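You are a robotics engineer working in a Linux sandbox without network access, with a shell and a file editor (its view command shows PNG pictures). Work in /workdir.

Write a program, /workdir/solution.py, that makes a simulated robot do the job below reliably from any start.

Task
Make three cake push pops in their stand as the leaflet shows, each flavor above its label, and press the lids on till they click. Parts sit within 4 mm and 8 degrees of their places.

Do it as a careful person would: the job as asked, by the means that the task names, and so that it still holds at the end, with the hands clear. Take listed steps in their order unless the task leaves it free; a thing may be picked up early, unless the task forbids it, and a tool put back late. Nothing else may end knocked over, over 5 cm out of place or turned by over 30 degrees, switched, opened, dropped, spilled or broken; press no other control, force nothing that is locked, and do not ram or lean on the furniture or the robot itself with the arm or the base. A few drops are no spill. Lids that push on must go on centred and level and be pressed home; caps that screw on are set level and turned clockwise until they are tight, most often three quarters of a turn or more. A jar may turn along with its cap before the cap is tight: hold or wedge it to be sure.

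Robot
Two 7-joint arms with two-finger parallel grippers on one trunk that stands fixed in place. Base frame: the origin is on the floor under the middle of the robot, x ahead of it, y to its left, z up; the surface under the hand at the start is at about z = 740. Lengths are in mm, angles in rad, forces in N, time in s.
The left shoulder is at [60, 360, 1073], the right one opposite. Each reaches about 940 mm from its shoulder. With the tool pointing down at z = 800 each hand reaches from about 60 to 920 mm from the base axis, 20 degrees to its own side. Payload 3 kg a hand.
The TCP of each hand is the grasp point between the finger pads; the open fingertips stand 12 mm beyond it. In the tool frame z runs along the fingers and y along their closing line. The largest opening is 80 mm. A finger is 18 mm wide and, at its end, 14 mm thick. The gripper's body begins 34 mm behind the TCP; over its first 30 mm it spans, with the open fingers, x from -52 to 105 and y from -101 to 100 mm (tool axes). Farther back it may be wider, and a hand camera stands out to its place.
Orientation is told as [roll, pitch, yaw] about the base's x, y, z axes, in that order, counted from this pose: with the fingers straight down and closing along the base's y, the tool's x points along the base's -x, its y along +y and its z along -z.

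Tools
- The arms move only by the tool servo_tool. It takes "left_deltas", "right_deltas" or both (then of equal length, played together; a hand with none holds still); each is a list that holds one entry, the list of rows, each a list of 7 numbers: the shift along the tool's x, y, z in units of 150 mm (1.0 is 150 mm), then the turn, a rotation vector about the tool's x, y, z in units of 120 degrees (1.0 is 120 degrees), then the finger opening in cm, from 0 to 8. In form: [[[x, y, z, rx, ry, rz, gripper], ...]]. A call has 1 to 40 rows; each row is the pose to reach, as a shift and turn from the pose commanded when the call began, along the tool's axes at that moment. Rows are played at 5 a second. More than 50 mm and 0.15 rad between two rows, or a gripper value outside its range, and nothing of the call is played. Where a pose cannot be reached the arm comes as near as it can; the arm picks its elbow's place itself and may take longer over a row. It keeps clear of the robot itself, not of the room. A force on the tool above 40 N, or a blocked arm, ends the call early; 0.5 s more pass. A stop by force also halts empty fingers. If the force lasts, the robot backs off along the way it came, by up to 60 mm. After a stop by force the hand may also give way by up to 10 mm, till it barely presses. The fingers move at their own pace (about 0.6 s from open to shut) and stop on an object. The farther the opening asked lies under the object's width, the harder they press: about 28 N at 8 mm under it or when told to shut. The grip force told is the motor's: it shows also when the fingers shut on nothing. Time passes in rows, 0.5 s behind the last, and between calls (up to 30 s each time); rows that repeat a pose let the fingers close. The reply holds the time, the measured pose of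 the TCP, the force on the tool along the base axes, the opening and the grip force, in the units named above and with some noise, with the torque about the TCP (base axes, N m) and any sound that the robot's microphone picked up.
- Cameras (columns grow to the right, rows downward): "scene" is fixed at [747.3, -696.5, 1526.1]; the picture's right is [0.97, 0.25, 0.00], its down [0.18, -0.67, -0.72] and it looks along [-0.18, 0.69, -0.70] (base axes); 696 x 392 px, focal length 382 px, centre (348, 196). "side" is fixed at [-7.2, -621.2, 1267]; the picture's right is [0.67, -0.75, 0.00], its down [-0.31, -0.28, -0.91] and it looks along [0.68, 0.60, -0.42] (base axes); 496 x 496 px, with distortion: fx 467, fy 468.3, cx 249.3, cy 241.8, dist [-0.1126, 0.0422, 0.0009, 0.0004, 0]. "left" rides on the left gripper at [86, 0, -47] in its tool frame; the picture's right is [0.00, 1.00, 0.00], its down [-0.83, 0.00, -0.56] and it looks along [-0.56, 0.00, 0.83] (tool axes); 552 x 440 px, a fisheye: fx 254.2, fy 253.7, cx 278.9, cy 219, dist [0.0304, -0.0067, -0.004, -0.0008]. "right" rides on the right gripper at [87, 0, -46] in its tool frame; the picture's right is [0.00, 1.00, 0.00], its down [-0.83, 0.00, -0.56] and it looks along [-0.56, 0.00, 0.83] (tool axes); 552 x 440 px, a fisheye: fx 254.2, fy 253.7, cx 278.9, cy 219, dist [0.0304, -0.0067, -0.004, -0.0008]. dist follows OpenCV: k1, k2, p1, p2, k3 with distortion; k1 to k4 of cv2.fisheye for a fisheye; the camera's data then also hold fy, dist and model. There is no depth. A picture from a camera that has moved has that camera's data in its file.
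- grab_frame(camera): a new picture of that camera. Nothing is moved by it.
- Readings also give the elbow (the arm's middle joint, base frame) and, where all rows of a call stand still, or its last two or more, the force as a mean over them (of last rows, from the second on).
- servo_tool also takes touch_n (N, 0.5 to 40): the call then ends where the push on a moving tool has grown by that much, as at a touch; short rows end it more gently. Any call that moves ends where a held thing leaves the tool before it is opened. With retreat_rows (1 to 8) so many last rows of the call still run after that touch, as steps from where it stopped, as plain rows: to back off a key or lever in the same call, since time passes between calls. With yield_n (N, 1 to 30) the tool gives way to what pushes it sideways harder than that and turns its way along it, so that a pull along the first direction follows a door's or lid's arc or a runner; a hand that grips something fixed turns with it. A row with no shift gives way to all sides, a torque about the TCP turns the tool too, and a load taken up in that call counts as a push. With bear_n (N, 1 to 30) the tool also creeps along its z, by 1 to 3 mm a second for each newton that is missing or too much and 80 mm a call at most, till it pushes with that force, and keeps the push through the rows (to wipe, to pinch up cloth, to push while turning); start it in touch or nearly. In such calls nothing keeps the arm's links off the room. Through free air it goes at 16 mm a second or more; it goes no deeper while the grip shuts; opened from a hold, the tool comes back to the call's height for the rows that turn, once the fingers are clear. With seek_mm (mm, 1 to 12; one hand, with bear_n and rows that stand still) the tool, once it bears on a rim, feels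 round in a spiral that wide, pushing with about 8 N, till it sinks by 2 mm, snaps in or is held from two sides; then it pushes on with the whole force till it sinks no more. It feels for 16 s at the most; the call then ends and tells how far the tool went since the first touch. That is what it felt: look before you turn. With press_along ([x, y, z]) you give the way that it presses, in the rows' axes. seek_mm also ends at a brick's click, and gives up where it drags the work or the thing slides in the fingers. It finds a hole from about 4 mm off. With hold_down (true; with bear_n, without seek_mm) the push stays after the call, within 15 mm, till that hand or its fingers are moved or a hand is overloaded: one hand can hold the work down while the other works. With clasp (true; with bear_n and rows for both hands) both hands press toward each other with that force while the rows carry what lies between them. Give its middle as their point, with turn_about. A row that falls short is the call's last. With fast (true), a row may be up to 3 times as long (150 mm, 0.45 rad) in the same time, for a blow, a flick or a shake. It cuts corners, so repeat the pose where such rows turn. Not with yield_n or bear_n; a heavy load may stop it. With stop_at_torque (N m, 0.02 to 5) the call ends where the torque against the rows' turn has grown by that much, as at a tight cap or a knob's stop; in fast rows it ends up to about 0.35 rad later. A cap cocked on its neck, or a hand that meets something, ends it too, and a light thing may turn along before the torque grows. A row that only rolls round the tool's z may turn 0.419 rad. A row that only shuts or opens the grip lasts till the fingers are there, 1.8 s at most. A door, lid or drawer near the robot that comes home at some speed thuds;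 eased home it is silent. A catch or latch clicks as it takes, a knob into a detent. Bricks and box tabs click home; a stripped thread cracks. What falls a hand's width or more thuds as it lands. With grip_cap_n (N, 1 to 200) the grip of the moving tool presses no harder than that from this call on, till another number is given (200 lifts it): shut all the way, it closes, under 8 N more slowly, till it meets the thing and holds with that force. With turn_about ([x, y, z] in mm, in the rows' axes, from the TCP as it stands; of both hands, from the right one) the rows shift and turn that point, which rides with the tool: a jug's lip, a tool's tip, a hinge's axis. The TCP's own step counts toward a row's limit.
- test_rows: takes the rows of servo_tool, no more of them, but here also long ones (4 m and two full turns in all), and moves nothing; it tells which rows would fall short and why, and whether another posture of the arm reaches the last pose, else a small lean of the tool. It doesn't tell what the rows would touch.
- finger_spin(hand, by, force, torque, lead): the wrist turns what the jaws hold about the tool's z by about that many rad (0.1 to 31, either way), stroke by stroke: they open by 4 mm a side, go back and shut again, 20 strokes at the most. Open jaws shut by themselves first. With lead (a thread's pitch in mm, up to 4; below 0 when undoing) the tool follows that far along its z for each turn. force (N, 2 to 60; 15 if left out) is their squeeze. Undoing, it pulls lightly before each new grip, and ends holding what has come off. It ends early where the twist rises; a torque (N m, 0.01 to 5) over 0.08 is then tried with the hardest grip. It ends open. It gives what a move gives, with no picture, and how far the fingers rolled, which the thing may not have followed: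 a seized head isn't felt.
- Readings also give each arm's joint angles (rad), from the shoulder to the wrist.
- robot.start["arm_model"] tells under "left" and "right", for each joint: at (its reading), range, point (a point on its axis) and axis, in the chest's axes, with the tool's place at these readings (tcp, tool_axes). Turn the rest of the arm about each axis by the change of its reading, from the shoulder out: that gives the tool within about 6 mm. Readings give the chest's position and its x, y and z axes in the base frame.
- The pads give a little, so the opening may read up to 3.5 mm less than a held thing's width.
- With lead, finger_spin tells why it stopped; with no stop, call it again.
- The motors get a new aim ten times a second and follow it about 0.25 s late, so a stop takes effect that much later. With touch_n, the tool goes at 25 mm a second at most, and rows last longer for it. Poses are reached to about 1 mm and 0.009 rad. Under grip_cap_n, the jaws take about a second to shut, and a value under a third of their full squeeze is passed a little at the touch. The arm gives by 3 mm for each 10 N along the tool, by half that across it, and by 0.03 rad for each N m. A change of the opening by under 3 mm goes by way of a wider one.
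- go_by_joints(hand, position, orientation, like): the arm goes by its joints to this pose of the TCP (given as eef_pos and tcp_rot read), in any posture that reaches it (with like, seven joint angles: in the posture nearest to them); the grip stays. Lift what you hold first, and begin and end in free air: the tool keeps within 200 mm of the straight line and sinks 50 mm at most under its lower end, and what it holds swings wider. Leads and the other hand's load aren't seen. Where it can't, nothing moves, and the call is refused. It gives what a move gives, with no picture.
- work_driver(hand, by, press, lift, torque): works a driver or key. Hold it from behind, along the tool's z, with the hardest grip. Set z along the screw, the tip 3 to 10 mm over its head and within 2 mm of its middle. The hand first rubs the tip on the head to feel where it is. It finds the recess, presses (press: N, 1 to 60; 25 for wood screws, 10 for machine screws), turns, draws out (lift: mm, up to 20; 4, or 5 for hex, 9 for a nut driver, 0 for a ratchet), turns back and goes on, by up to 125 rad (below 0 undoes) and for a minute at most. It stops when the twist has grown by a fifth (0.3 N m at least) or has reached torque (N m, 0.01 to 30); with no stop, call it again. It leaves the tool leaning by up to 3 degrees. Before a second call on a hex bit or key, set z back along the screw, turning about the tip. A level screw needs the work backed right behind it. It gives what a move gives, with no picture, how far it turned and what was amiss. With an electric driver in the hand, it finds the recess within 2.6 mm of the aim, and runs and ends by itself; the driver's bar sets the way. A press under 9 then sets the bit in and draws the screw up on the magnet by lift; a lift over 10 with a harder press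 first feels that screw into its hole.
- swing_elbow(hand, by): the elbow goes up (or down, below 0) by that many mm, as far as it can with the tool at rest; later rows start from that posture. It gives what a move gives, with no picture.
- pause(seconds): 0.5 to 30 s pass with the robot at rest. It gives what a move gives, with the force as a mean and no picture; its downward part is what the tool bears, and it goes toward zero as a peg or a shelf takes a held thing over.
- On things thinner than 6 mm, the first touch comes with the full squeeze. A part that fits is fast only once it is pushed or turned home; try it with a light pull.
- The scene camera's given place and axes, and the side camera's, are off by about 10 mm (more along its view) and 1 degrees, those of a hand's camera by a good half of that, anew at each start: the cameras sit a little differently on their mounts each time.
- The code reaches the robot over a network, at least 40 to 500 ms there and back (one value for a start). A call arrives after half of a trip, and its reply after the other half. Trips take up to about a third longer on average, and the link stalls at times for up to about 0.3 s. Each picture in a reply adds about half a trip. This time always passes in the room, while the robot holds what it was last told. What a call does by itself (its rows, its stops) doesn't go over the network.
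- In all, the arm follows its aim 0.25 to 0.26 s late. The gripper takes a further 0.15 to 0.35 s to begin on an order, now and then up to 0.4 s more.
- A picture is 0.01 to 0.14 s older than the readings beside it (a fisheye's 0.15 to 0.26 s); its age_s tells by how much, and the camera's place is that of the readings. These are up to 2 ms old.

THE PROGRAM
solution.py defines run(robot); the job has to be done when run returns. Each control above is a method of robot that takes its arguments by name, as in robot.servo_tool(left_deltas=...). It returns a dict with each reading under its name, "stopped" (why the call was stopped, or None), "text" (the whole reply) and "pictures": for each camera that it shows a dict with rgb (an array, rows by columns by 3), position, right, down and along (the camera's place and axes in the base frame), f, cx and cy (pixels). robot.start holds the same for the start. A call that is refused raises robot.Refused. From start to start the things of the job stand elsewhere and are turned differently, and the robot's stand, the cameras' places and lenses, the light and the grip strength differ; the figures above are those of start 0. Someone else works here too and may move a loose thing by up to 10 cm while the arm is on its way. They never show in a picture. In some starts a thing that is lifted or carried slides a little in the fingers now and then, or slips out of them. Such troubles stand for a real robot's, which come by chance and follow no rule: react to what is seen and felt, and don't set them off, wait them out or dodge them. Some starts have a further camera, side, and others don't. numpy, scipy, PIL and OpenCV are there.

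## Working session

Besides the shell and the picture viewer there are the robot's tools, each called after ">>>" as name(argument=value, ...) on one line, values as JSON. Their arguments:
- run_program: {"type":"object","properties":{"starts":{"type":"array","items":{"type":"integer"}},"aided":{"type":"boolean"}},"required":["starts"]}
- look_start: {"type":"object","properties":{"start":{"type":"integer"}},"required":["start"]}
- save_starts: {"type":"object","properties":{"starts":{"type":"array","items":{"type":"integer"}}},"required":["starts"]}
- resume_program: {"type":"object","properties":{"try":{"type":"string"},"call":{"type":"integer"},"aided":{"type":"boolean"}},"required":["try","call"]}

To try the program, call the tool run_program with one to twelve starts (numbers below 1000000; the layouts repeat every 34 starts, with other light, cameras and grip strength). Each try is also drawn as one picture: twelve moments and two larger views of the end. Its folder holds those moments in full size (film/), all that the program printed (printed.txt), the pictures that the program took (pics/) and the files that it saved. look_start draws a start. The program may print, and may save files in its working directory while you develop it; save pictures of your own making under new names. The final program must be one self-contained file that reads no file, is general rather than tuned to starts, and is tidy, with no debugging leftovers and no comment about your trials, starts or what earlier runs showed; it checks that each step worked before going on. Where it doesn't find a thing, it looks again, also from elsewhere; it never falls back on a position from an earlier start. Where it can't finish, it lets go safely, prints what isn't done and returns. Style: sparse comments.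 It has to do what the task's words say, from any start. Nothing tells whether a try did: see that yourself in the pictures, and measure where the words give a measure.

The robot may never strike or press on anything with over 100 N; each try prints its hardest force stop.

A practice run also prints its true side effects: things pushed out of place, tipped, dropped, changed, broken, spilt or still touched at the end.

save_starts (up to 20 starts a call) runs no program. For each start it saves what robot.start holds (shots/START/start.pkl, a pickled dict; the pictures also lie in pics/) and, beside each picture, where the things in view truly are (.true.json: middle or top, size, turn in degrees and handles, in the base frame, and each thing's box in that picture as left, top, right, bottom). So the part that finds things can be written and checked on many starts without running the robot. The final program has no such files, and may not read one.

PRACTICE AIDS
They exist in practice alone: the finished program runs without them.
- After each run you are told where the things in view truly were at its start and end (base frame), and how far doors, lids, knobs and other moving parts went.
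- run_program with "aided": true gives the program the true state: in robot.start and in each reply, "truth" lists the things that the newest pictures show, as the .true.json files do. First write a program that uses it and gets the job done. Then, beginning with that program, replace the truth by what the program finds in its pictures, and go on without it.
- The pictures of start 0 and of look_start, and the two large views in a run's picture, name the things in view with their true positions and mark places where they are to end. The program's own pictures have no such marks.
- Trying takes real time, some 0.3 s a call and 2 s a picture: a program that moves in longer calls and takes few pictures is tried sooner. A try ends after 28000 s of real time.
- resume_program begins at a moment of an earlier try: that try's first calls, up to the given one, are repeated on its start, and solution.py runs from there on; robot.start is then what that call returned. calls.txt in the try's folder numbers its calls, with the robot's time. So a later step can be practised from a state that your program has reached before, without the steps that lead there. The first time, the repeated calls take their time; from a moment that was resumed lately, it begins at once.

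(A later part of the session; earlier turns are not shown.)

```bash
cd /workdir && ls && cat mk_final.sh && sh mk_final.sh && wc -l final.py && sed -n 1,330p final.py
```

```text
calls.py
cam0.py
dev_aided.py
dev_awk.py
dev_drop.py
dev_exp.py
dev_flip.py
dev_log.py
devdata.py
devworld.py
diag.py
e1.py
edit.py
ev.py
events.py
final.py
lib0.py
lib1.py
mk_aided.sh
mk_dev.sh
mk_final.sh
pic.py
pics
rawpics.py
runs
seg.py
shots
showlog.py
slips.py
solution.py
src
src_v1
start0
t_al.py
t_cal.py
t_col.py
t_dbg.py
t_face.py
t_fit.py
t_flip.py
t_flip2.py
t_flip3.py
t_geom.py
t_hand.py
t_held.py
t_ik.py
t_lab.py
t_leaf.py
t_lid.py
t_mos.py
t_pick.py
t_plan.py
t_q.py
t_roll.py
t_seat.py
t_shape.py
t_slips.py
t_sur.py
t_x.py
tr.py
up.py
v
cat src/a_geo.py src/b1_view.py src/b2_see.py src/b3_eyes.py src/c_arms.py src/d_job.py | grep -v '^ *note(' > final.py
1814 final.py
"""Makes three cake push pops: tubes into the stand, then flavor rounds, moss rounds and lids.

Lengths are in mm. A hand's pose is [x, y, z, pitch, yaw]; the closing line always stays level.
"""
import contextlib
import copy
import itertools
import re

import cv2
import numpy as np
from scipy import ndimage
from scipy.spatial.transform import Rotation

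HANDS = ('left', 'right')
SIDE = {'left': 1, 'right': -1}
FLAVORS = ('cocoa', 'berry', 'lemon')
UP = np.array([0., 0., 1.])
DEG = np.pi / 180

TABLE, BOARD, LABEL, DECK, MOUTH = 740., 748., 791.5, 810., 878.
STAND_HALF, HOLE_PITCH = (125., 40.), 85.
LEAFLET_HALF, LEAFLET_TOP, LEAFLET_DEPTH, LEAFLET_LEAN = 210., 1005., 200., 27 * DEG

# Each part as cylinders (radius, from, to) along its axis, and the height of its middle when seated.
ROUND = ((20.5, -12.5, 12.5),)
SHAPE = {'tube': ((25, -4, 64), (4, -64, -4)), 'cup': ((25, -4, 64),), 'lid': ((29, -12, 12),),
         'moss': ROUND + ((10, 12.5, 30.5),), **dict.fromkeys(FLAVORS, ROUND)}
COUNT = {'tube': 3, 'lid': 3, 'moss': 3, **dict.fromkeys(FLAVORS, 1)}
SEAT = {'tube': 814., 'lid': 882., 'moss': 851., **dict.fromkeys(FLAVORS, 826.)}
# Tilt in degrees when lying.
ON_SIDE = {'tube': 90, 'lid': 121, 'moss': 129, **dict.fromkeys(FLAVORS, 90)}
# Grasp point along the axis, finger opening for the approach, squeeze.
GRASP = {'tube': (47, 61, 15), 'lid': (4.5, 71, 14), **dict.fromkeys(FLAVORS + ('moss',), (12.5, 56, 6))}


def unit(v):
    v = np.asarray(v, float)
    return v / (np.linalg.norm(v, axis=-1, keepdims=True) + 1e-12)


def wrap(angle):
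    return (angle + np.pi) % (2 * np.pi) - np.pi


def heading(angle):
    return np.stack([np.cos(angle), np.sin(angle), np.zeros_like(angle)], -1)


def grid(*axes):
    return np.stack(np.meshgrid(*axes, indexing='ij'), -1).reshape(-1, len(axes)).astype(float)


def tool_axes(pose):
    """Rotation matrices whose columns are the tool's x, y and z."""
    pitch, ahead = pose[..., 3:4], heading(pose[..., 4])
    return np.stack([UP * np.sin(pitch) - ahead * np.cos(pitch), np.cross(UP, ahead),
                     -UP * np.cos(pitch) - ahead * np.sin(pitch)], -1)


def shifted(pose, shift):
    return pose + np.r_[shift, 0, 0]


class Part:
    """A part with its middle and its axis, which points to a tube's mouth or to a top side."""

    def __init__(self, kind, centre, axis=UP):
        self.kind, self.centre, self.axis = kind, np.array(centre, float), unit(axis)
        self.views = []

    @property
    def lying(self):
        return abs(self.axis[2]) < .7

    @property
    def azimuth(self):
        return np.arctan2(self.axis[1], self.axis[0])

    def placed(self, position, axes):
        """From a tool's axes to the room."""
        return Part(self.kind, position + axes @ self.centre, axes @ self.axis)

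    def held(self, position, axes):
        """From the room to a tool's axes."""
        return Part(self.kind, (self.centre - position) @ axes, self.axis @ axes)

    def at(self, along):
        return self.centre + along * self.axis

    def distance(self, points):
        """Distance from the points to the part and to the space under it."""
        best = np.inf
        for radius, low, high in SHAPE[self.kind]:
            d = points - self.at((low + high) / 2)
            d[..., 2] = np.maximum(d[..., 2], 0)
            along = d @ self.axis
            across = np.sqrt(np.maximum((d * d).sum(-1) - along ** 2, 0))
            best = np.minimum(best, corner(across - radius, abs(along) - (high - low) / 2))
        return best


def outline(part, count=12):
    """Points on the rims of a part's cylinders."""
    u = unit(np.cross(part.axis, [0, 1, .01]))
    ring = heading(np.arange(count) * 2 * np.pi / count) @ [u, np.cross(part.axis, u), part.axis]
    return np.vstack([part.at(z) + radius * ring for radius, *ends in SHAPE[part.kind] for z in ends])


def corner(*gaps):
    """Signed distance to a box-like body, from the gaps to its faces."""
    return np.sqrt(sum(np.maximum(g, 0) ** 2 for g in gaps)) + np.minimum(np.maximum.reduce(gaps), 0)


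class Fixture:
    """The stand or the leaflet: a point on the table and the direction of the long side."""

    def __init__(self, x, y, angle):
        self.centre, self.angle = np.array([x, y, 0.]), angle
        self.along, self.front = heading(angle), heading(angle - np.pi / 2)

    def point(self, along, front, z):
        return self.centre + np.multiply.outer(along, self.along) + np.multiply.outer(front, self.front) \
            + np.multiply.outer(z, UP)

    def local(self, points):
        d = points - self.centre
        return d @ self.along, d @ self.front, d[..., 2]


class World:
    """What is known to be where."""

    def __init__(self):
        self.stand = self.leaflet = None
        self.boards, self.loose = [], []
        self.filled = [[], [], []]
        self.bare = np.zeros((0, 3))

    def hole(self, slot, z=DECK):
        return self.stand.point((slot - 1) * HOLE_PITCH, 0, z)

    def of_kind(self, kind):
        return [part for part in self.loose if part.kind == kind]

    def seated(self):
        return [Part(kind, self.hole(slot, SEAT[kind])) for slot in range(3) for kind in self.filled[slot]]

    def board_distance(self, points):
        best = np.full(points.shape[:-1], np.inf)
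        for board, half in self.boards:
            u, v, _ = board.local(points)
            best = np.minimum(best, corner(abs(u) - half[0], abs(v) - half[1]))
        return best

    def height(self, points):
        """Height of the points over the table, or over a board at or near them."""
        return points[..., 2] - np.where(self.board_distance(points) < 4, BOARD, TABLE)

    def stand_distance(self, points):
        u, v, z = self.stand.local(points)
        return corner(abs(u) - STAND_HALF[0], abs(v) - STAND_HALF[1], z - DECK)

    def leaflet_distance(self, points):
        u, v, z = self.leaflet.local(points)
        face = v * np.cos(LEAFLET_LEAN) + (z - TABLE) * np.sin(LEAFLET_LEAN)
        return np.minimum(corner(abs(u) - LEAFLET_HALF, face, z - LEAFLET_TOP) - 4, v + LEAFLET_DEPTH)

    def distance(self, points, skip=()):
        best = np.minimum(self.stand_distance(points), self.leaflet_distance(points))
        low, high = points.reshape(-1, 3).min(0), points.reshape(-1, 3).max(0)
        for part in self.loose + [p for p in self.seated() if p.kind in ('tube', 'lid')]:
            near = np.all((part.centre > low - 100) & (part.centre < high + 100))
            if near and not any(np.linalg.norm(part.centre - s.centre) < 1 for s in skip):
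                best = np.minimum(best, part.distance(points))
        return best


# ---------------------------------------------------------------- reach and clearance

SHOULDER = {hand: np.array([60., 360. * SIDE[hand], 1073.]) for hand in HANDS}
UPPER_ARM, FOREARM, FOREARM_BEND, WRIST_OFFSET, WRIST_TO_TCP = 326.6, 392.8, 12.1 * DEG, 88., 207.
PALM = np.vstack([grid([-16, 0, 16], np.linspace(-94, 94, 17), [-34]),
                  grid([-19, 19], np.linspace(-101, 101, 15), [-44, -70]),
                  grid([-19, 19], np.linspace(-90, 90, 9), [-100]),
                  grid([-52, -40, -29], [-16, 0, 16], [-45, -62, -80]),
                  [[x, y, z] for x, z in ((85, -44), (95, -54), (105, -65), (69, -56), (50, -72)) for y in (-14, 0, 14)]])
FINGER = np.array([[x * w, y, z] for x in (-1, 0, 1)
                   for w, y, z in ((9, 0, 12), (9, 14, 12), (9, 15, 0), (10, 20, -12), (11, 25, -23))])
CAMERA, CAMERA_VIEW = np.array([86, 0, -47.]), np.array([-.56, 0, .83])
PARKED = (380, 480, 1080, 0, 20)
BLOCKED = 50.


def bearing(hand, pose):
    d = pose[..., :3] - SHOULDER[hand]
    return np.arctan2(d[..., 1], d[..., 0])


def unwound(hand, pose):
    """The same pose with its yaw in the turn that the last joint can reach."""
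    pose = np.array(pose, float)
    middle = bearing(hand, pose) - SIDE[hand] * np.pi / 4
    pose[..., 4] = middle + wrap(pose[..., 4] - middle)
    return pose


def posture(hand, poses):
    """Elbow-up arm for the poses: joint angles, slack to the limits (under 0: out of reach), wrist, forearm."""
    x, _, z = np.moveaxis(tool_axes(poses), -1, 0)
    root = poses[..., :3] - WRIST_TO_TCP * z - SHOULDER[hand]
    fore = unit(unit(root * [1, 1, 0]) - .2 * z)
    for _ in range(8):
        side = unit(fore - z * (fore * z).sum(-1, keepdims=True))
        wrist = root - WRIST_OFFSET * side
        reach = np.linalg.norm(wrist, axis=-1)
        span = np.clip(reach, 100, UPPER_ARM + FOREARM - .1)
        rise = np.arcsin(wrist[..., 2] / reach)
        upper = rise + np.arccos((UPPER_ARM ** 2 + span ** 2 - FOREARM ** 2) / (2 * UPPER_ARM * span))
        lower = rise - np.arccos((FOREARM ** 2 + span ** 2 - UPPER_ARM ** 2) / (2 * FOREARM * span)) - FOREARM_BEND
        out = unit(wrist * [1, 1, 0])
        last, fore = fore, out * np.cos(lower)[..., None] + UP * np.sin(lower)[..., None]
    hinge, normal = np.cross(side, z), np.cross(UP, out)
    roll = np.arctan2((np.cross(normal, hinge) * fore).sum(-1), (normal * hinge).sum(-1))
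    bend = np.arccos(np.clip((fore * z).sum(-1), -1, 1))
    twist = np.arctan2((np.cross(side, x) * z).sum(-1), -(side * x).sum(-1))
    twist = wrap(SIDE[hand] * twist + np.pi / 4) - np.pi / 4
    spare = UPPER_ARM + FOREARM - reach
    slack = np.minimum.reduce([np.sign(spare) * np.sqrt(abs(spare) / 120), (reach - 270) / 80, bend - .2, 2.6 - bend,
                               2.2 - abs(roll), 2.78 - abs(twist + np.pi / 4),
                               1 - 50 * np.linalg.norm(fore - last, axis=-1)])
    upper = upper + 14.6 * DEG
    joints = np.stack([-SIDE[hand] * np.arctan2(out[..., 1], out[..., 0]), np.pi / 2 - upper, 0 * roll,
                       upper - lower, -SIDE[hand] * roll, bend, twist], -1)
    return joints, slack, wrist + SHOULDER[hand], fore


def hand_points(poses, opening):
    finger = FINGER + [0, opening / 2, 0]
    points = np.vstack([finger, finger * [1, -1, 1], PALM])
    return poses[:, None, :3] + points @ tool_axes(poses).transpose(0, 2, 1)


def strain(world, hand, poses, opening, part=None, least=1.5, wanted=14, skip=()):
    """Cost of each pose for tight joints and little room; BLOCKED or more where it can't be taken."""
    _, slack, wrist, fore = posture(hand, poses)
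    cost = np.full(len(poses), 9 * BLOCKED)
    ok = slack > -.6
    if not ok.any():
        return cost
    poses, slack, wrist, fore = poses[ok], slack[ok], wrist[ok], fore[ok]
    points = hand_points(poses, opening)
    room = world.distance(points, [*skip, part] if part else skip).min(1)
    if part:
        room = np.minimum(room, 5 * part.distance(points[:, 2 * len(FINGER):]).min(1))
    z = tool_axes(poses)[..., 2]
    balls = np.stack([poses[:, :3] - d * z for d in (130, 190, 240)] + [wrist - d * fore for d in (0, 100, 200)], 1)
    from_other_arm = np.linalg.norm(balls[..., :2] - np.multiply(PARKED[:2], [1, -SIDE[hand]]), axis=-1) - 200
    links = np.minimum.reduce([world.distance(balls), balls[..., 2] - BOARD, from_other_arm]) - [55, 60, 55, 80, 75, 65]
    room = np.minimum(room, links.min(1))
    lowest = world.height(points).min(1)
    cost[ok] = 6 * np.clip(1 - room / wanted, 0, 3) ** 2 + 12 * np.clip(.6 - slack, 0, None) ** 2 \
        + .15 * np.clip(5 - lowest, 0, None) + .004 * np.clip(-SIDE[hand] * poses[:, 1], 0, None) \
        + BLOCKED * ((slack < 0) + 3 * ((room < 1.5) | (lowest < least)))
    return cost


def rise_needed(world, poses, opening):
    return np.maximum(3 - world.height(hand_points(poses, opening)).min(1), 0)


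# ---------------------------------------------------------------- choice of grasps and ways

YAWS = np.arange(0, 360, 7.5) * DEG
PITCHES = np.arange(-52.5, 53, 7.5) * DEG
# Per kind: height of the middle when it is let go, steepest lean of the hand then.
RELEASE = {'tube': (823, 62 * DEG), 'lid': (882, 16 * DEG), **dict.fromkeys(FLAVORS + ('moss',), (879.5, 31 * DEG))}


def slant(part, poses):
    """Angle from the tool's back to the part's axis, about the closing line."""
    angle = wrap(np.arctan2(heading(poses[..., 4]) @ part.axis, part.axis[2]) - poses[..., 3])
    return wrap(2 * angle) / 2 if part.kind in FLAVORS else angle


def usual_choices(part):
    """Rows of pitch, yaw, and how far the grasp point is moved ahead and up."""
    return grid(PITCHES, part.azimuth + (np.array([0, np.pi]) if part.lying else YAWS), [0], [0])


def grasps(world, hand, part, choices):
    pitch, yaw, ahead, higher = choices.T
    along, opening, _ = GRASP[part.kind]
    poses = np.column_stack([np.tile(part.centre, (len(yaw), 1)), pitch, yaw])
    if part.kind == 'tube':
        poses[:, :3] += (along - 4 * abs(ahead[:, None])) * part.axis
    else:
        facing = np.clip(-1.5 * tool_axes(poses)[..., 2] @ part.axis, -1, 1)[:, None]
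        poses[:, :3] += along * facing * part.axis + ahead[:, None] * heading(yaw)
    rise = np.maximum(higher, np.minimum(rise_needed(world, poses, opening), 6 if part.kind == 'lid' else 3))
    poses[:, 2] += rise
    askew = abs(tool_axes(poses)[..., 1] @ part.axis)
    cost = strain(world, hand, poses, opening, part) + .4 * rise + .3 * abs(ahead) + 150 * askew ** 2
    return poses, cost + (0 if part.kind == 'tube' else 2 * pitch ** 2)


def seat_poses(world, hand, kind, slot, angle):
    """Poses that let go of a part, held at this slant, in its place."""
    height, steepest = RELEASE[kind]
    tcp = world.hole(slot, height + GRASP[kind][0])
    poses = np.column_stack([np.tile(tcp, (len(YAWS), 1)), np.full(len(YAWS), -angle), world.stand.angle + YAWS])
    if abs(angle) > steepest:
        return poses, np.full(len(poses), 9 * BLOCKED)
    own = Part('tube', world.hole(slot, SEAT['tube']))
    cost = strain(world, hand, poses, 2 * SHAPE[kind][0][0] + 9, wanted=20, skip=[own])
    if kind == 'tube':
        return poses, cost + 8 * (angle - 45 * DEG) ** 2
    return poses, cost + (25 if kind == 'lid' else 8) * angle ** 2


def direct_grasp(world, part, slot):
    """The cheapest grasp from which the part can be seated: cost, hand, pose."""
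    best = (np.inf, None, None)
    for hand in HANDS:
        poses, cost = grasps(world, hand, part, usual_choices(part))
        angles = np.round(slant(part, poses) / (5 * DEG)) * 5 * DEG
        for angle in np.unique(angles[cost < BLOCKED]):
            i = np.argmin(np.where(angles == angle, cost, np.inf))
            if cost[i] < best[0]:
                total = cost[i] + seat_poses(world, hand, part.kind, slot, angle)[1].min()
```

```bash
cd /workdir && sed -n 330,760p final.py
```

```text
                total = cost[i] + seat_poses(world, hand, part.kind, slot, angle)[1].min()
                best = min(best, (total, hand, poses[i]), key=lambda b: b[0])
    return best


def resting_lean(kind, angle):
    """The lean at which a part held at this slant is laid down: so that it comes to stand, else on its side."""
    lean = angle + np.clip(-angle, -40 * DEG, 57 * DEG)
    if kind == 'lid':
        return lean
    return np.where((kind == 'tube') | (abs(lean) > 48 * DEG), np.sign(angle) * ON_SIDE[kind] * DEG,
                    np.clip(lean, -38 * DEG, 38 * DEG))


def relay_grasp(world, part):
    """The cheapest grasp from which the part can be laid down elsewhere: cost, hand, pose."""
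    def judge(hand, choices):
        poses, cost = grasps(world, hand, part, choices)
        angle = slant(part, poses)
        lean = resting_lean(part.kind, angle)
        cost += (lean - angle) ** 2
        if part.kind == 'tube':
            cost += BLOCKED * (abs(lean - angle) > 56 * DEG)
        else:
            cost += 10 * abs(lean) + 15 * np.clip(abs(lean - angle - 9 * DEG) - 46 * DEG, 0, None)
        return (cost.min(), hand, poses[cost.argmin()]), choices[np.argsort(cost)[:12]]

    best = min((judge(hand, usual_choices(part))[0] for hand in HANDS), key=lambda b: b[0])
    rng = np.random.default_rng(0)
    for hand in HANDS if best[0] > 4 else ():
        seeds = usual_choices(part) + [0, 0, 0, 4]
        for spread, count in ((1, 3000), (.7, 500), (.3, 300)):
            choices = seeds[rng.integers(len(seeds), size=count)] + spread * rng.normal(size=(count, 4)) * [.06, .08, 5, 3]
            found, seeds = judge(hand, np.clip(choices, [-1, -9, -6, 0], [1, 18, 6, 6]))
            best = min(best, found, key=lambda b: b[0])
    return best


def held_slant(load):
    return np.arctan2(-load.axis[0], -load.axis[2])


def pose_for(load, centre, lean, yaw):
    """The pose that brings a held part's middle there, its axis leaning so far toward the yaw."""
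    pose = np.r_[centre, wrap(lean - held_slant(load)), yaw]
    return shifted(pose, -tool_axes(pose) @ load.centre)


def laying_pose(world, load, spot, yaw):
    """The part as it will rest at the spot, and the pose that lets go of it there."""
    lean = float(resting_lean(load.kind, held_slant(load)))
    part = Part(load.kind, spot, np.sin(lean) * heading(yaw) + np.cos(lean) * UP)
    part.centre -= part.axis * np.mean(SHAPE[load.kind][0][1:])
    part.centre[2] += TABLE - bottom(part)
    pose = pose_for(load, part.centre, lean, yaw)
    pose[2] += rise_needed(world, pose[None], GRASP[load.kind][1])[0]
    return part if part.lying and load.kind != 'lid' else resting(load.kind, spot, UP, TABLE), pose


def rolling_way(load, pose):
    """Waypoints that roll a steeply laid lid over its edge, so that it won't fall onto its top."""
    lean = wrap(held_slant(load) + pose[3])
    if load.kind != 'lid' or abs(lean) < 42 * DEG:
        return []
    back = -29 * np.sign(lean) * heading(pose[4])
    return [shifted(pose, back * max(abs(lean) - 62 * DEG, 0) - UP * 1.5), shifted(pose, back * (abs(lean) - 30 * DEG) - UP * 8)]


def resting_place(world, hand, load, slot):
    """A free spot and a yaw for laying the held part down so that it can be taken up better."""
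    kind, spots = load.kind, world.bare
    room = world.distance(spots + UP * 15)
    placer = min(HANDS, key=lambda h: seat_poses(world, h, kind, slot, 45 * DEG * (kind == 'tube'))[1].min()
                 + 2 * (h != hand))
    far = {h: np.linalg.norm((spots - SHOULDER[h])[:, :2], axis=1) for h in HANDS}
    rank = abs(far[placer] - 460) + 2 * np.clip(far[hand] - 660, 0, None) + 4 * np.clip(110 - room, 0, None) \
        + 2 * np.clip(140 - world.stand_distance(spots), 0, None) + 3 * np.clip(-SIDE[hand] * spots[:, 1] - 120, 0, None) \
        + .15 * np.linalg.norm(spots - world.hole(slot), axis=1) + np.where(room < 50, np.inf, 0)
    best = (np.inf, None, None)
    for _ in range(12):
        if best[0] < 3 or not np.isfinite(rank).any():
            break
        spot = spots[rank.argmin()]
        rank[np.linalg.norm(spots - spot, axis=1) < 55] = np.inf
        options = []
        for yaw in YAWS[::3]:
            part, pose = laying_pose(world, load, spot, yaw)
            cost = strain(world, hand, pose[None], GRASP[kind][1])[0]
            cost += sum(2 * rise_needed(world, end[None], 60)[0] for end in rolling_way(load, pose)[1:])
            if cost < BLOCKED and world.distance(part.at(SHAPE[kind][-1][1])[None])[0] > 25:
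                options.append((cost, part, yaw))
        for cost, part, yaw in sorted(options, key=lambda o: o[0])[:16 if kind == 'tube' else 1]:
            if cost < best[0]:
                onward = direct_grasp(world, part, slot)[0]
                cost += onward if onward < BLOCKED else BLOCKED + relay_grasp(world, part)[0]
                best = min(best, (cost, spot, yaw), key=lambda b: b[0])
    return best[1:]


def cheapest(poses, cost):
    """The hand and the pose of least cost, which is a function of the hand; None for both if all are blocked."""
    costs = {hand: cost(hand) for hand in HANDS}
    hand = min(HANDS, key=lambda h: costs[h].min())
    return (hand, poses[costs[hand].argmin()]) if costs[hand].min() < BLOCKED else (None, None)


def pulling_grasp(world, part):
    """A hand and a pose, askew if need be, for drawing out a part that lies shut in."""
    pitch, yaw, shallow = grid(PITCHES, part.azimuth + YAWS, [0, 6, 12, 18]).T
    poses = np.column_stack([np.tile(part.at(np.mean(SHAPE[part.kind][0][1:])), (len(yaw), 1)), pitch, yaw])
    poses[:, :3] -= shallow[:, None] * tool_axes(poses)[..., 2]
    poses[:, 2] += np.minimum(rise_needed(world, poses, 80), 3)
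    tight = part.distance(hand_points(poses, 80)[:, :2 * len(FINGER)]).min(1) < 2
    cost = BLOCKED * tight + .2 * shallow + 4 * np.sin(2 * (yaw - part.azimuth)) ** 2
    return cheapest(poses, lambda hand: cost + strain(world, hand, poses, 80, part))


def open_pose(world, hand, pose):
    """The pose moved sideways to a near spot that has room all round."""
    spots = world.bare
    poses = np.column_stack([spots[:, :2], np.tile(pose[2:], (len(spots), 1))])
    cost = .01 * np.linalg.norm(poses - pose, axis=1) + .1 * np.clip(125 - world.distance(spots + UP * 15), 0, None) \
        + .05 * np.clip(140 - world.stand_distance(spots), 0, None)
    return poses[np.argmin(cost + strain(world, hand, shifted(poses, UP * 10), 80))]


def overlook(world, point, height=975, avoid=None):
    """A hand and a pose from which its camera looks down on the point, if need be not along a certain yaw."""
    pitch, yaw = grid([0, 20 * DEG, 40 * DEG], YAWS[::2]).T
    poses = np.column_stack([np.tile(np.r_[point[:2], height], (len(yaw), 1)), pitch, yaw])
    poses[:, :3] -= 40 * heading(yaw)
    sight = np.linspace(poses[:, :3] + tool_axes(poses) @ CAMERA, point + 15 * UP, 30, axis=1)
    hidden = np.minimum(world.stand_distance(sight - UP * 80 * (point[2] < DECK)), world.leaflet_distance(sight)).min(1)
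    cost = pitch + .1 * np.clip(20 - hidden, 0, 60) + (0 if avoid is None else 8 * (abs(wrap(yaw - avoid)) < 55 * DEG))
    return cheapest(poses, lambda hand: cost + strain(world, hand, poses, 80, wanted=40))


def facing_pose(world, side, along):
    """A hand and a pose from which its camera sees the stand's front (side 1) or back (side -1)."""
    u, v, z, pitch, turn = grid(along + np.array([-50, 0, 50]), [110, 140, 170, 210], [920, 960, 1000],
                                np.arange(-20, 41, 15) * DEG, np.arange(-80, 81, 20) * DEG).T
    camera = world.stand.point(u, side * v, z)
    poses = np.column_stack([camera, pitch, world.stand.angle + side * np.pi / 2 + turn])
    axes = tool_axes(poses)
    poses[:, :3] -= axes @ CAMERA
    sight = unit(world.stand.point(np.array([-HOLE_PITCH, HOLE_PITCH]), side * STAND_HALF[1], LABEL)[:, None] - camera)
    # The fingers and the palm hide what lies below the picture's middle.
    off = np.arccos((sight * unit(axes @ (CAMERA_VIEW + [.25, 0, .17]))).sum(-1)).max(0)
    cost = 10 * np.clip(off - .5, 0, None) + 20 * np.clip(.55 + side * (sight @ world.stand.front).max(0), 0, None)
    return cheapest(poses, lambda hand: cost + strain(world, hand, poses, 80, wanted=35))


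def pushing_pose(world, slot, tips, hand, yaw):
    """A hand and a pose that has the lowest edge of its shut fingers at this height over a tube."""
    pitch, yaws = grid(np.arange(-30, 31, 10) * DEG, YAWS).T
    poses = np.column_stack([np.tile(world.hole(slot, tips), (len(yaws), 1)), pitch, yaws])
    poses[:, :3] -= np.einsum('nij,nj->ni', tool_axes(poses), np.outer(np.sign(pitch), [-7, 0, 0]) + [0, 0, 12])
    own = [Part(kind, world.hole(slot, SEAT[kind])) for kind in ('tube', 'lid')]

    def cost(pusher):
        way = np.maximum(*(strain(world, pusher, shifted(poses, UP * dz), 0, skip=own) for dz in (0, 55)))
        return way + 12 * pitch ** 2 + (abs(unwound(hand, poses)[:, 4] - yaw) if pusher == hand else 5)
    return cheapest(poses, cost)


def way_over(world, hand, start, goal, opening, load=None):
    """Waypoints from over the start to over the goal. A load is carried low, and not over the other tubes."""
    def at(pose, z):
        return np.r_[pose[:2], z, pose[3:]]

    gates = [goal]
    if load and world.stand_distance(np.r_[goal[:2], DECK][None])[0] < 5:
        gates += [shifted(goal, side * 115 * world.stand.front) for side in (1, -1)]
    tubes = [p.centre for p in world.seated() if p.kind == 'tube' and np.linalg.norm((p.centre - goal[:3])[:2]) > 42]
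    best = (np.inf, None)
    for gate in gates:
        lowest, level = sorted([start[2], goal[2] if gate is goal else start[2]])
        for z in [level] + [z for z in (lowest, 865, 920, 960, 1000, 1040, 1090) if z >= lowest]:
            a, b = at(start, max(z, start[2])), at(gate, max(z, goal[2]) if gate is goal else z)
            end = [b] if gate is goal else [b, at(gate, max(z, goal[2])), at(goal, max(z, goal[2]))]
            drawn = [np.r_[SHOULDER[hand][:2] + 500 * unit((p[:3] - SHOULDER[hand])[:2]), z, p[3:] * [0, 1]]
                     for p in (a, (a + b) / 2, b)]
            for way in ([a, *end], [a, drawn[1], *end], [a, drawn[0], drawn[2], *end]):
                cost = (.02 if load else .004) * max(z, level) + .5 * len(way) + (z < level)
                if cost > best[0]:
                    continue
                poses = np.vstack([np.linspace(p, q, int(np.linalg.norm((q - p) * [1, 1, 1, 150, 150]) / 30) + 2)
                                   for p, q in zip(way, way[1:])])
                cost += strain(world, hand, poses, opening, least=45, wanted=40).max()
                if load:
                    points = poses[:, None, :3] + outline(load, 4) @ tool_axes(poses).transpose(0, 2, 1)
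                    room = min(world.distance(points).min(), world.height(points).min() - 15)
                    cost += 6 * max(1 - room / 30, 0) ** 2 + 3 * BLOCKED * (room < 3)
                    cost += 3 * any(np.linalg.norm((poses[:, :3] - c)[:, :2], axis=1).min() < 50 for c in tubes)
                best = min(best, (cost, way), key=lambda b: b[0])
    return best[1]


# ---------------------------------------------------------------- pictures

def remap(image, pixels, **options):
    flat = np.asarray(pixels, np.float32).reshape(-1, 2)
    padded = np.resize(flat, (len(flat) // 1024 + 1, 1024, 2))
    out = cv2.remap(image, padded, None, cv2.INTER_LINEAR, **options)
    return out.reshape((-1,) + image.shape[2:])[:len(flat)].reshape(pixels.shape[:-1] + image.shape[2:])


class View:
    """A hand camera's picture. Its channels are log brightness, log red/green and log blue/green."""

    def __init__(self, picture, hand, frame, opening):
        self.hand, self.frame, self.opening = hand, frame, opening
        self.given = np.array(picture['position'], float), np.array([picture[k] for k in ('right', 'down', 'along')])
        self.focal, self.centre = np.array([picture['f'], picture['fy']]), np.array([picture['cx'], picture['cy']])
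        self.dist = picture['dist']
        self.rgb = picture['rgb']
        r, g, b = np.moveaxis(np.log(self.rgb.astype(np.float32) + 6), -1, 0)
        self.image = np.dstack([(r + 2 * g + b) / 4, r - g, b - g])
        self.remount(np.zeros(6))

    def remount(self, mount):
        """Applies the camera's mounting error: a shift and a turn in its own axes."""
        position, axes = self.given
        self.position = position + mount[:3] @ axes
        self.axes = Rotation.from_rotvec(mount[3:]).as_matrix() @ axes
        self.clear = self.unhidden()

    def lens(self, q):
        off = np.hypot(q[..., 0], q[..., 1]) + 1e-9
        angle = np.arctan2(off, q[..., 2])
        bent = np.minimum(angle, 1.4) ** 2
        k = self.dist
        scale = angle * (1 + bent * (k[0] + bent * (k[1] + bent * (k[2] + bent * k[3])))) / off
        return self.centre + self.focal * q[..., :2] * scale[..., None]

    def project(self, points):
        return self.lens((points - self.position) @ self.axes.T)

    def unhidden(self):
        """1 where the picture shows the room, 0 on its dark border and on the hand."""
        lit = cv2.morphologyEx((self.rgb.max(2) > 12).astype(np.uint8), cv2.MORPH_OPEN, np.ones((3, 3)))
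        mask = np.zeros_like(lit)
        cv2.fillConvexPoly(mask, cv2.convexHull(cv2.findNonZero(lit)), 1)
        position, axes = self.frame

        def pixels(points):
            return self.project(position + points @ axes.T).round().astype(np.int32)

        edge = pixels(grid([19], np.linspace(-110, 110, 23), [-26]))
        cv2.fillPoly(mask, [np.vstack([edge, [[2000, edge[-1, 1]], [2000, 2000], [-2000, 2000], [-2000, edge[0, 1]]]])], 0)
        for side in (1, -1):
            for part in (grid([-9, 9], [0, 15], [-6, 12]),
                         np.vstack([grid([-10, 10], [4, 16], [-4]), grid([-12, 12], [7, 26], [-23, -36])])):
                cv2.fillConvexPoly(mask, cv2.convexHull(pixels((part + [0, self.opening / 2, 0]) * [1, side, 1])), 0)
        return cv2.erode(mask, np.ones((5, 5)), borderValue=0).astype(np.float32)

    def without(self, bodies):
        """This view with the bodies, each a cloud of points, blanked out."""
        view = copy.copy(self)
        view.clear = self.clear.copy()
        for points in bodies:
            ahead = points[unit(points - self.position) @ self.axes[2] > -.1]
            if len(ahead):
                cv2.fillConvexPoly(view.clear, cv2.convexHull(self.project(ahead).round().astype(np.int32)), 0)
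        return view

    def sample(self, points, image=None):
        """The channels at these points of the room, and whether the points are in sight."""
        pixels = self.project(points)
        return remap(self.image if image is None else image.astype(np.float32), pixels), remap(self.clear, pixels) > .99


def plane(x, y, z):
    return grid(x, y, [z]).reshape(len(x), len(y), 3)


def mosaic(views, points, measure=lambda image: image):
    """The mean over the views of a measure of their pictures at the points, and the sum of the weights."""
    total = weights = 0
    for view in views:
        values, ok = view.sample(points, measure(view.image))
        weight = ok * np.minimum(300 / np.linalg.norm(points - view.position, axis=-1), 1.2) ** 4
        total, weights = total + values.T * weight.T, weights + weight
    return (total / (weights.T + 1e-6)).T.astype(np.float32), weights


def tracks(views, cell=1.25, half=11, search=14):
    """Points of the table's pattern as rows of point, view, column, row; and a first guess at where they are."""
    x, y = np.arange(300, 1000, cell), np.arange(-700, 760, cell)
    floor = plane(x, y, (TABLE + BOARD) / 2)
    maps = []
    for view in views:
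        grey, ok = view.sample(floor, view.image[..., 0].copy())
        ok &= np.linalg.norm(floor - view.position, axis=-1) < 1.55 * (view.position[2] - TABLE)
        grey = cv2.GaussianBlur(grey, (0, 0), .9) - cv2.GaussianBlur(grey, (0, 0), 5)
        maps.append((grey, cv2.erode(ok.astype(np.uint8), np.ones((2 * half + 9,) * 2), borderValue=0)))
    rows, points, reach = [], [], half + search
    taken = np.zeros_like(maps[0][1])
    for first, (grey, ok) in enumerate(maps):
        corners = cv2.goodFeaturesToTrack(grey, 250, 1e-3, 12, mask=ok & (1 - taken), blockSize=13)
        for j, i in [] if corners is None else corners[:, 0].astype(int):
            if not (reach <= i < len(x) - reach and reach <= j < len(y) - reach):
                continue
            patch, seen = grey[i - half:i + half + 1, j - half:j + half + 1], [(first, i, j)]
            for other, (image, shown) in enumerate(maps):
                if other == first or not shown[i, j]:
                    continue
                fit = cv2.matchTemplate(image[i - reach:i + reach + 1, j - reach:j + reach + 1], patch, cv2.TM_CCOEFF_NORMED)
                a, b = np.unravel_index(fit.argmax(), fit.shape)
                if fit[a, b] > .8 and 0 < min(a, b) and max(a, b) < 2 * search:
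                    seen.append((other, i + a - search + vertex(*fit[a - 1:a + 2, b]), j + b - search + vertex(*fit[a, b - 1:b + 2])))
            if len(seen) > 1:
                cv2.circle(taken, (int(j), int(i)), 6, 1, -1)
                rows += [(len(points), k, *views[k].project(floor[0, 0] + [cell * u, cell * v, 0])) for k, u, v in seen]
                points.append(floor[i, j])
    return np.array(rows), np.array(points)


def vertex(before, peak, after):
    return .5 * (before - after) / min(before - 2 * peak + after, -1e-9)


def calibrate(views):
    """Mounting errors of the hand cameras, by adjusting them together with the tracked points."""
    rows, points = tracks(views)
    point, seen_in, pixels = rows[:, 0].astype(int), rows[:, 1].astype(int), rows[:, 2:]
    mounts, usual = np.zeros(12), np.tile([4, 4, 8, .01, .01, .01], 2)

    def misses(mounts, points):
        out = np.zeros_like(pixels)
        for k, view in enumerate(views):
            mount, (position, axes) = mounts.reshape(2, 6)[HANDS.index(view.hand)], view.given
            q = ((points[point[seen_in == k]] - position) @ axes.T - mount[:3]) @ Rotation.from_rotvec(mount[3:]).as_matrix().T
            out[seen_in == k] = view.lens(q) - pixels[seen_in == k]
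        return out

    def per_point(values):
        out = np.zeros((len(points),) + values.shape[1:])
        np.add.at(out, point, values)
        return out

    for scale in (8, 8, 5, 3, 2, 1.5, 1, 1, .7, .7, .7, .5, .5, .5, .5):
        miss = misses(mounts, points)
        weight = 6 / (1 + (miss ** 2).sum(1) / scale ** 2) ** 2
        by_mount = np.stack([misses(mounts + 1e-3 * d, points) - miss for d in np.diag(usual)], -1) * 1e3
        by_point = np.stack([misses(mounts, points + 1e-2 * d) - miss for d in np.eye(3)], -1) * 1e2
        jac = np.concatenate([by_point, by_mount, miss[..., None]], -1)
        normal = per_point(np.einsum('n,nki,nkj->nij', weight, jac, jac))
        # Points near the table's or a board's height are drawn to it.
        off = points[:, 2] - np.where(points[:, 2] > (TABLE + BOARD) / 2, BOARD, TABLE)
        pull = 1 / (1 + (off / scale / 2) ** 2) ** 2 * (scale < 2)
        normal[:, 2, 2] += pull
        normal[:, 2, -1] += pull * off
        own = np.linalg.solve(normal[:, :3, :3] + 1e-3 * np.eye(3), normal[:, :3, 3:])
        reduced = (normal[:, 3:, 3:] - normal[:, 3:, :3] @ own).sum(0)
        step = -np.linalg.solve(reduced[:12, :12] + np.eye(12), reduced[:12, 12] + mounts / usual)
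        mounts, points = mounts + step * usual, points - own @ np.r_[step, 1]
    good = np.linalg.norm(misses(mounts, points), axis=1) < 1
    return dict(zip(HANDS, mounts.reshape(2, 6)))


def wood_colors(views):
    """The table's color in each camera; all other colors are told from it."""
    floor, colors = grid(np.arange(380, 800, 6), np.arange(-500, 600, 6), [TABLE]), {}
    for hand in HANDS:
        seen = np.vstack([c[ok] for c, ok in (v.sample(floor) for v in views if v.hand == hand)])
        color = np.median(seen, 0)
        for spread in (.1, .05, .03):
            color = np.median(seen[np.linalg.norm(seen[:, 1:] - color[1:], axis=1) < spread], 0)
        colors[hand] = color
    return colors


# ---------------------------------------------------------------- fitting edge models

# TINT is the mix of the channels in which wood and marble look alike; green counts up.
TINT, BRIGHT = np.array([0, -.865, -.5]), np.array([1., 0, 0])
COLOR = {'cocoa': (.115, .12), 'berry': (.39, .38), 'lemon': (.015, -.47), 'moss': (-.25, -.32),
         'lid': (-.16, .13), 'mushroom': (.75, .2), 'marble': (-.11, .19)}
AROUND = np.arange(0, 360, 10) * DEG
EDGE, LINE = np.array([0, 0, 0, 1, 0.]), np.array([0, 0, 0, 0, 1.])


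def step(*mix):
    """The cue for an edge whose inside exceeds its outside in this mix of channels."""
    return np.r_[np.sum(mix, 0), 0, 0]


def solid(kind):
    return step(TINT * 5 / (TINT[1:] @ COLOR[kind]))


# Bodies: profile (radius, height), cues on the outline. Circles: radius, height, outward side, cue, near half only.
SPONGE = ((0, -12.5), (17.7, -12.5), (20, -10.2), (20.1, 11.6), (19.2, 12.5), (0, 12.5))
BAND = step(TINT * 25, BRIGHT * -5)
BODIES = {'tube': [(((0, -4), (24.7, -4), (24.3, 64), (0, 64)), (step(TINT * 90), EDGE)),
                   (((0, -64.5), (3.8, -60), (4, -4)), (EDGE, EDGE, step([8, -10, 17])))],
          'lid': [(((0, -11.8), (28, -11.8), (29, -1), (24, 9.5), (0, 12)), (step(TINT * 60), EDGE))],
          'moss': [(SPONGE, (solid('moss'), EDGE)),
                   (((0, 19), (8.4, 19.3), (9.4, 22), (8.3, 26), (4.8, 29.2), (0, 30.1)), (solid('mushroom'),) * 2)],
          **{kind: [(SPONGE, (solid(kind), solid(kind), EDGE))] for kind in FLAVORS}}
CIRCLES = {'tube': [(24.7, -4, 0, EDGE, True), (24.7, 0, 0, EDGE, True), (25.2, 54, 0, LINE, False),
                    (25.2, 54, 0, LINE, True), (24, 64, 0, EDGE, False)],
           'lid': [(28.4, -9, 1, BAND, True), (28, -11.8, -1, BAND, True), (24, 9.5, 0, EDGE, True)],
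           'hole': [(5, 0, 0, step(BRIGHT * -8), False)],
           **dict.fromkeys(FLAVORS + ('moss',), [(19.8, 12.2, 0, EDGE, True), (20, 11.6, 0, LINE, True)])}
# Circles that show through a lid's open side: radius, height, cue.
INSIDE = dict.fromkeys(('lid', 'inside'),
                       [(11.8, 11, step(TINT * -90, BRIGHT * -20)), (22.3, 7, step(BRIGHT * 20)), (24.3, -4, LINE)])
# A cup is a tube whose stick is hidden in the stand.
BODIES['cup'], CIRCLES['cup'] = BODIES['tube'][:1], CIRCLES['tube']


def bottom(part):
    """Height of a part's lowest point."""
    radius, height = np.vstack([profile for profile, _ in BODIES[part.kind]]).T
    return part.centre[2] + (height * part.axis[2] - radius * np.sqrt(max(1 - part.axis[2] ** 2, 0))).min()


def contours(part, eye):
    """The edges that a part shows to an eye: points, their stretch of edge, a direction out of the part, cues."""
    a = part.axis
    toward = eye - part.centre
    u = unit(toward - a * (toward @ a) + 1e-6)
    w = np.cross(a, u)
    radial = np.outer(np.cos(AROUND), u) + np.outer(np.sin(AROUND), w)
    out = [(np.zeros((0, 3)),) * 3 + (np.zeros((0, 5)),)]

    def add(points, stretch, away, cue):
        out.append((points, *(np.broadcast_to(v, (len(points), np.shape(v)[-1])) for v in (stretch, away, cue))))
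```

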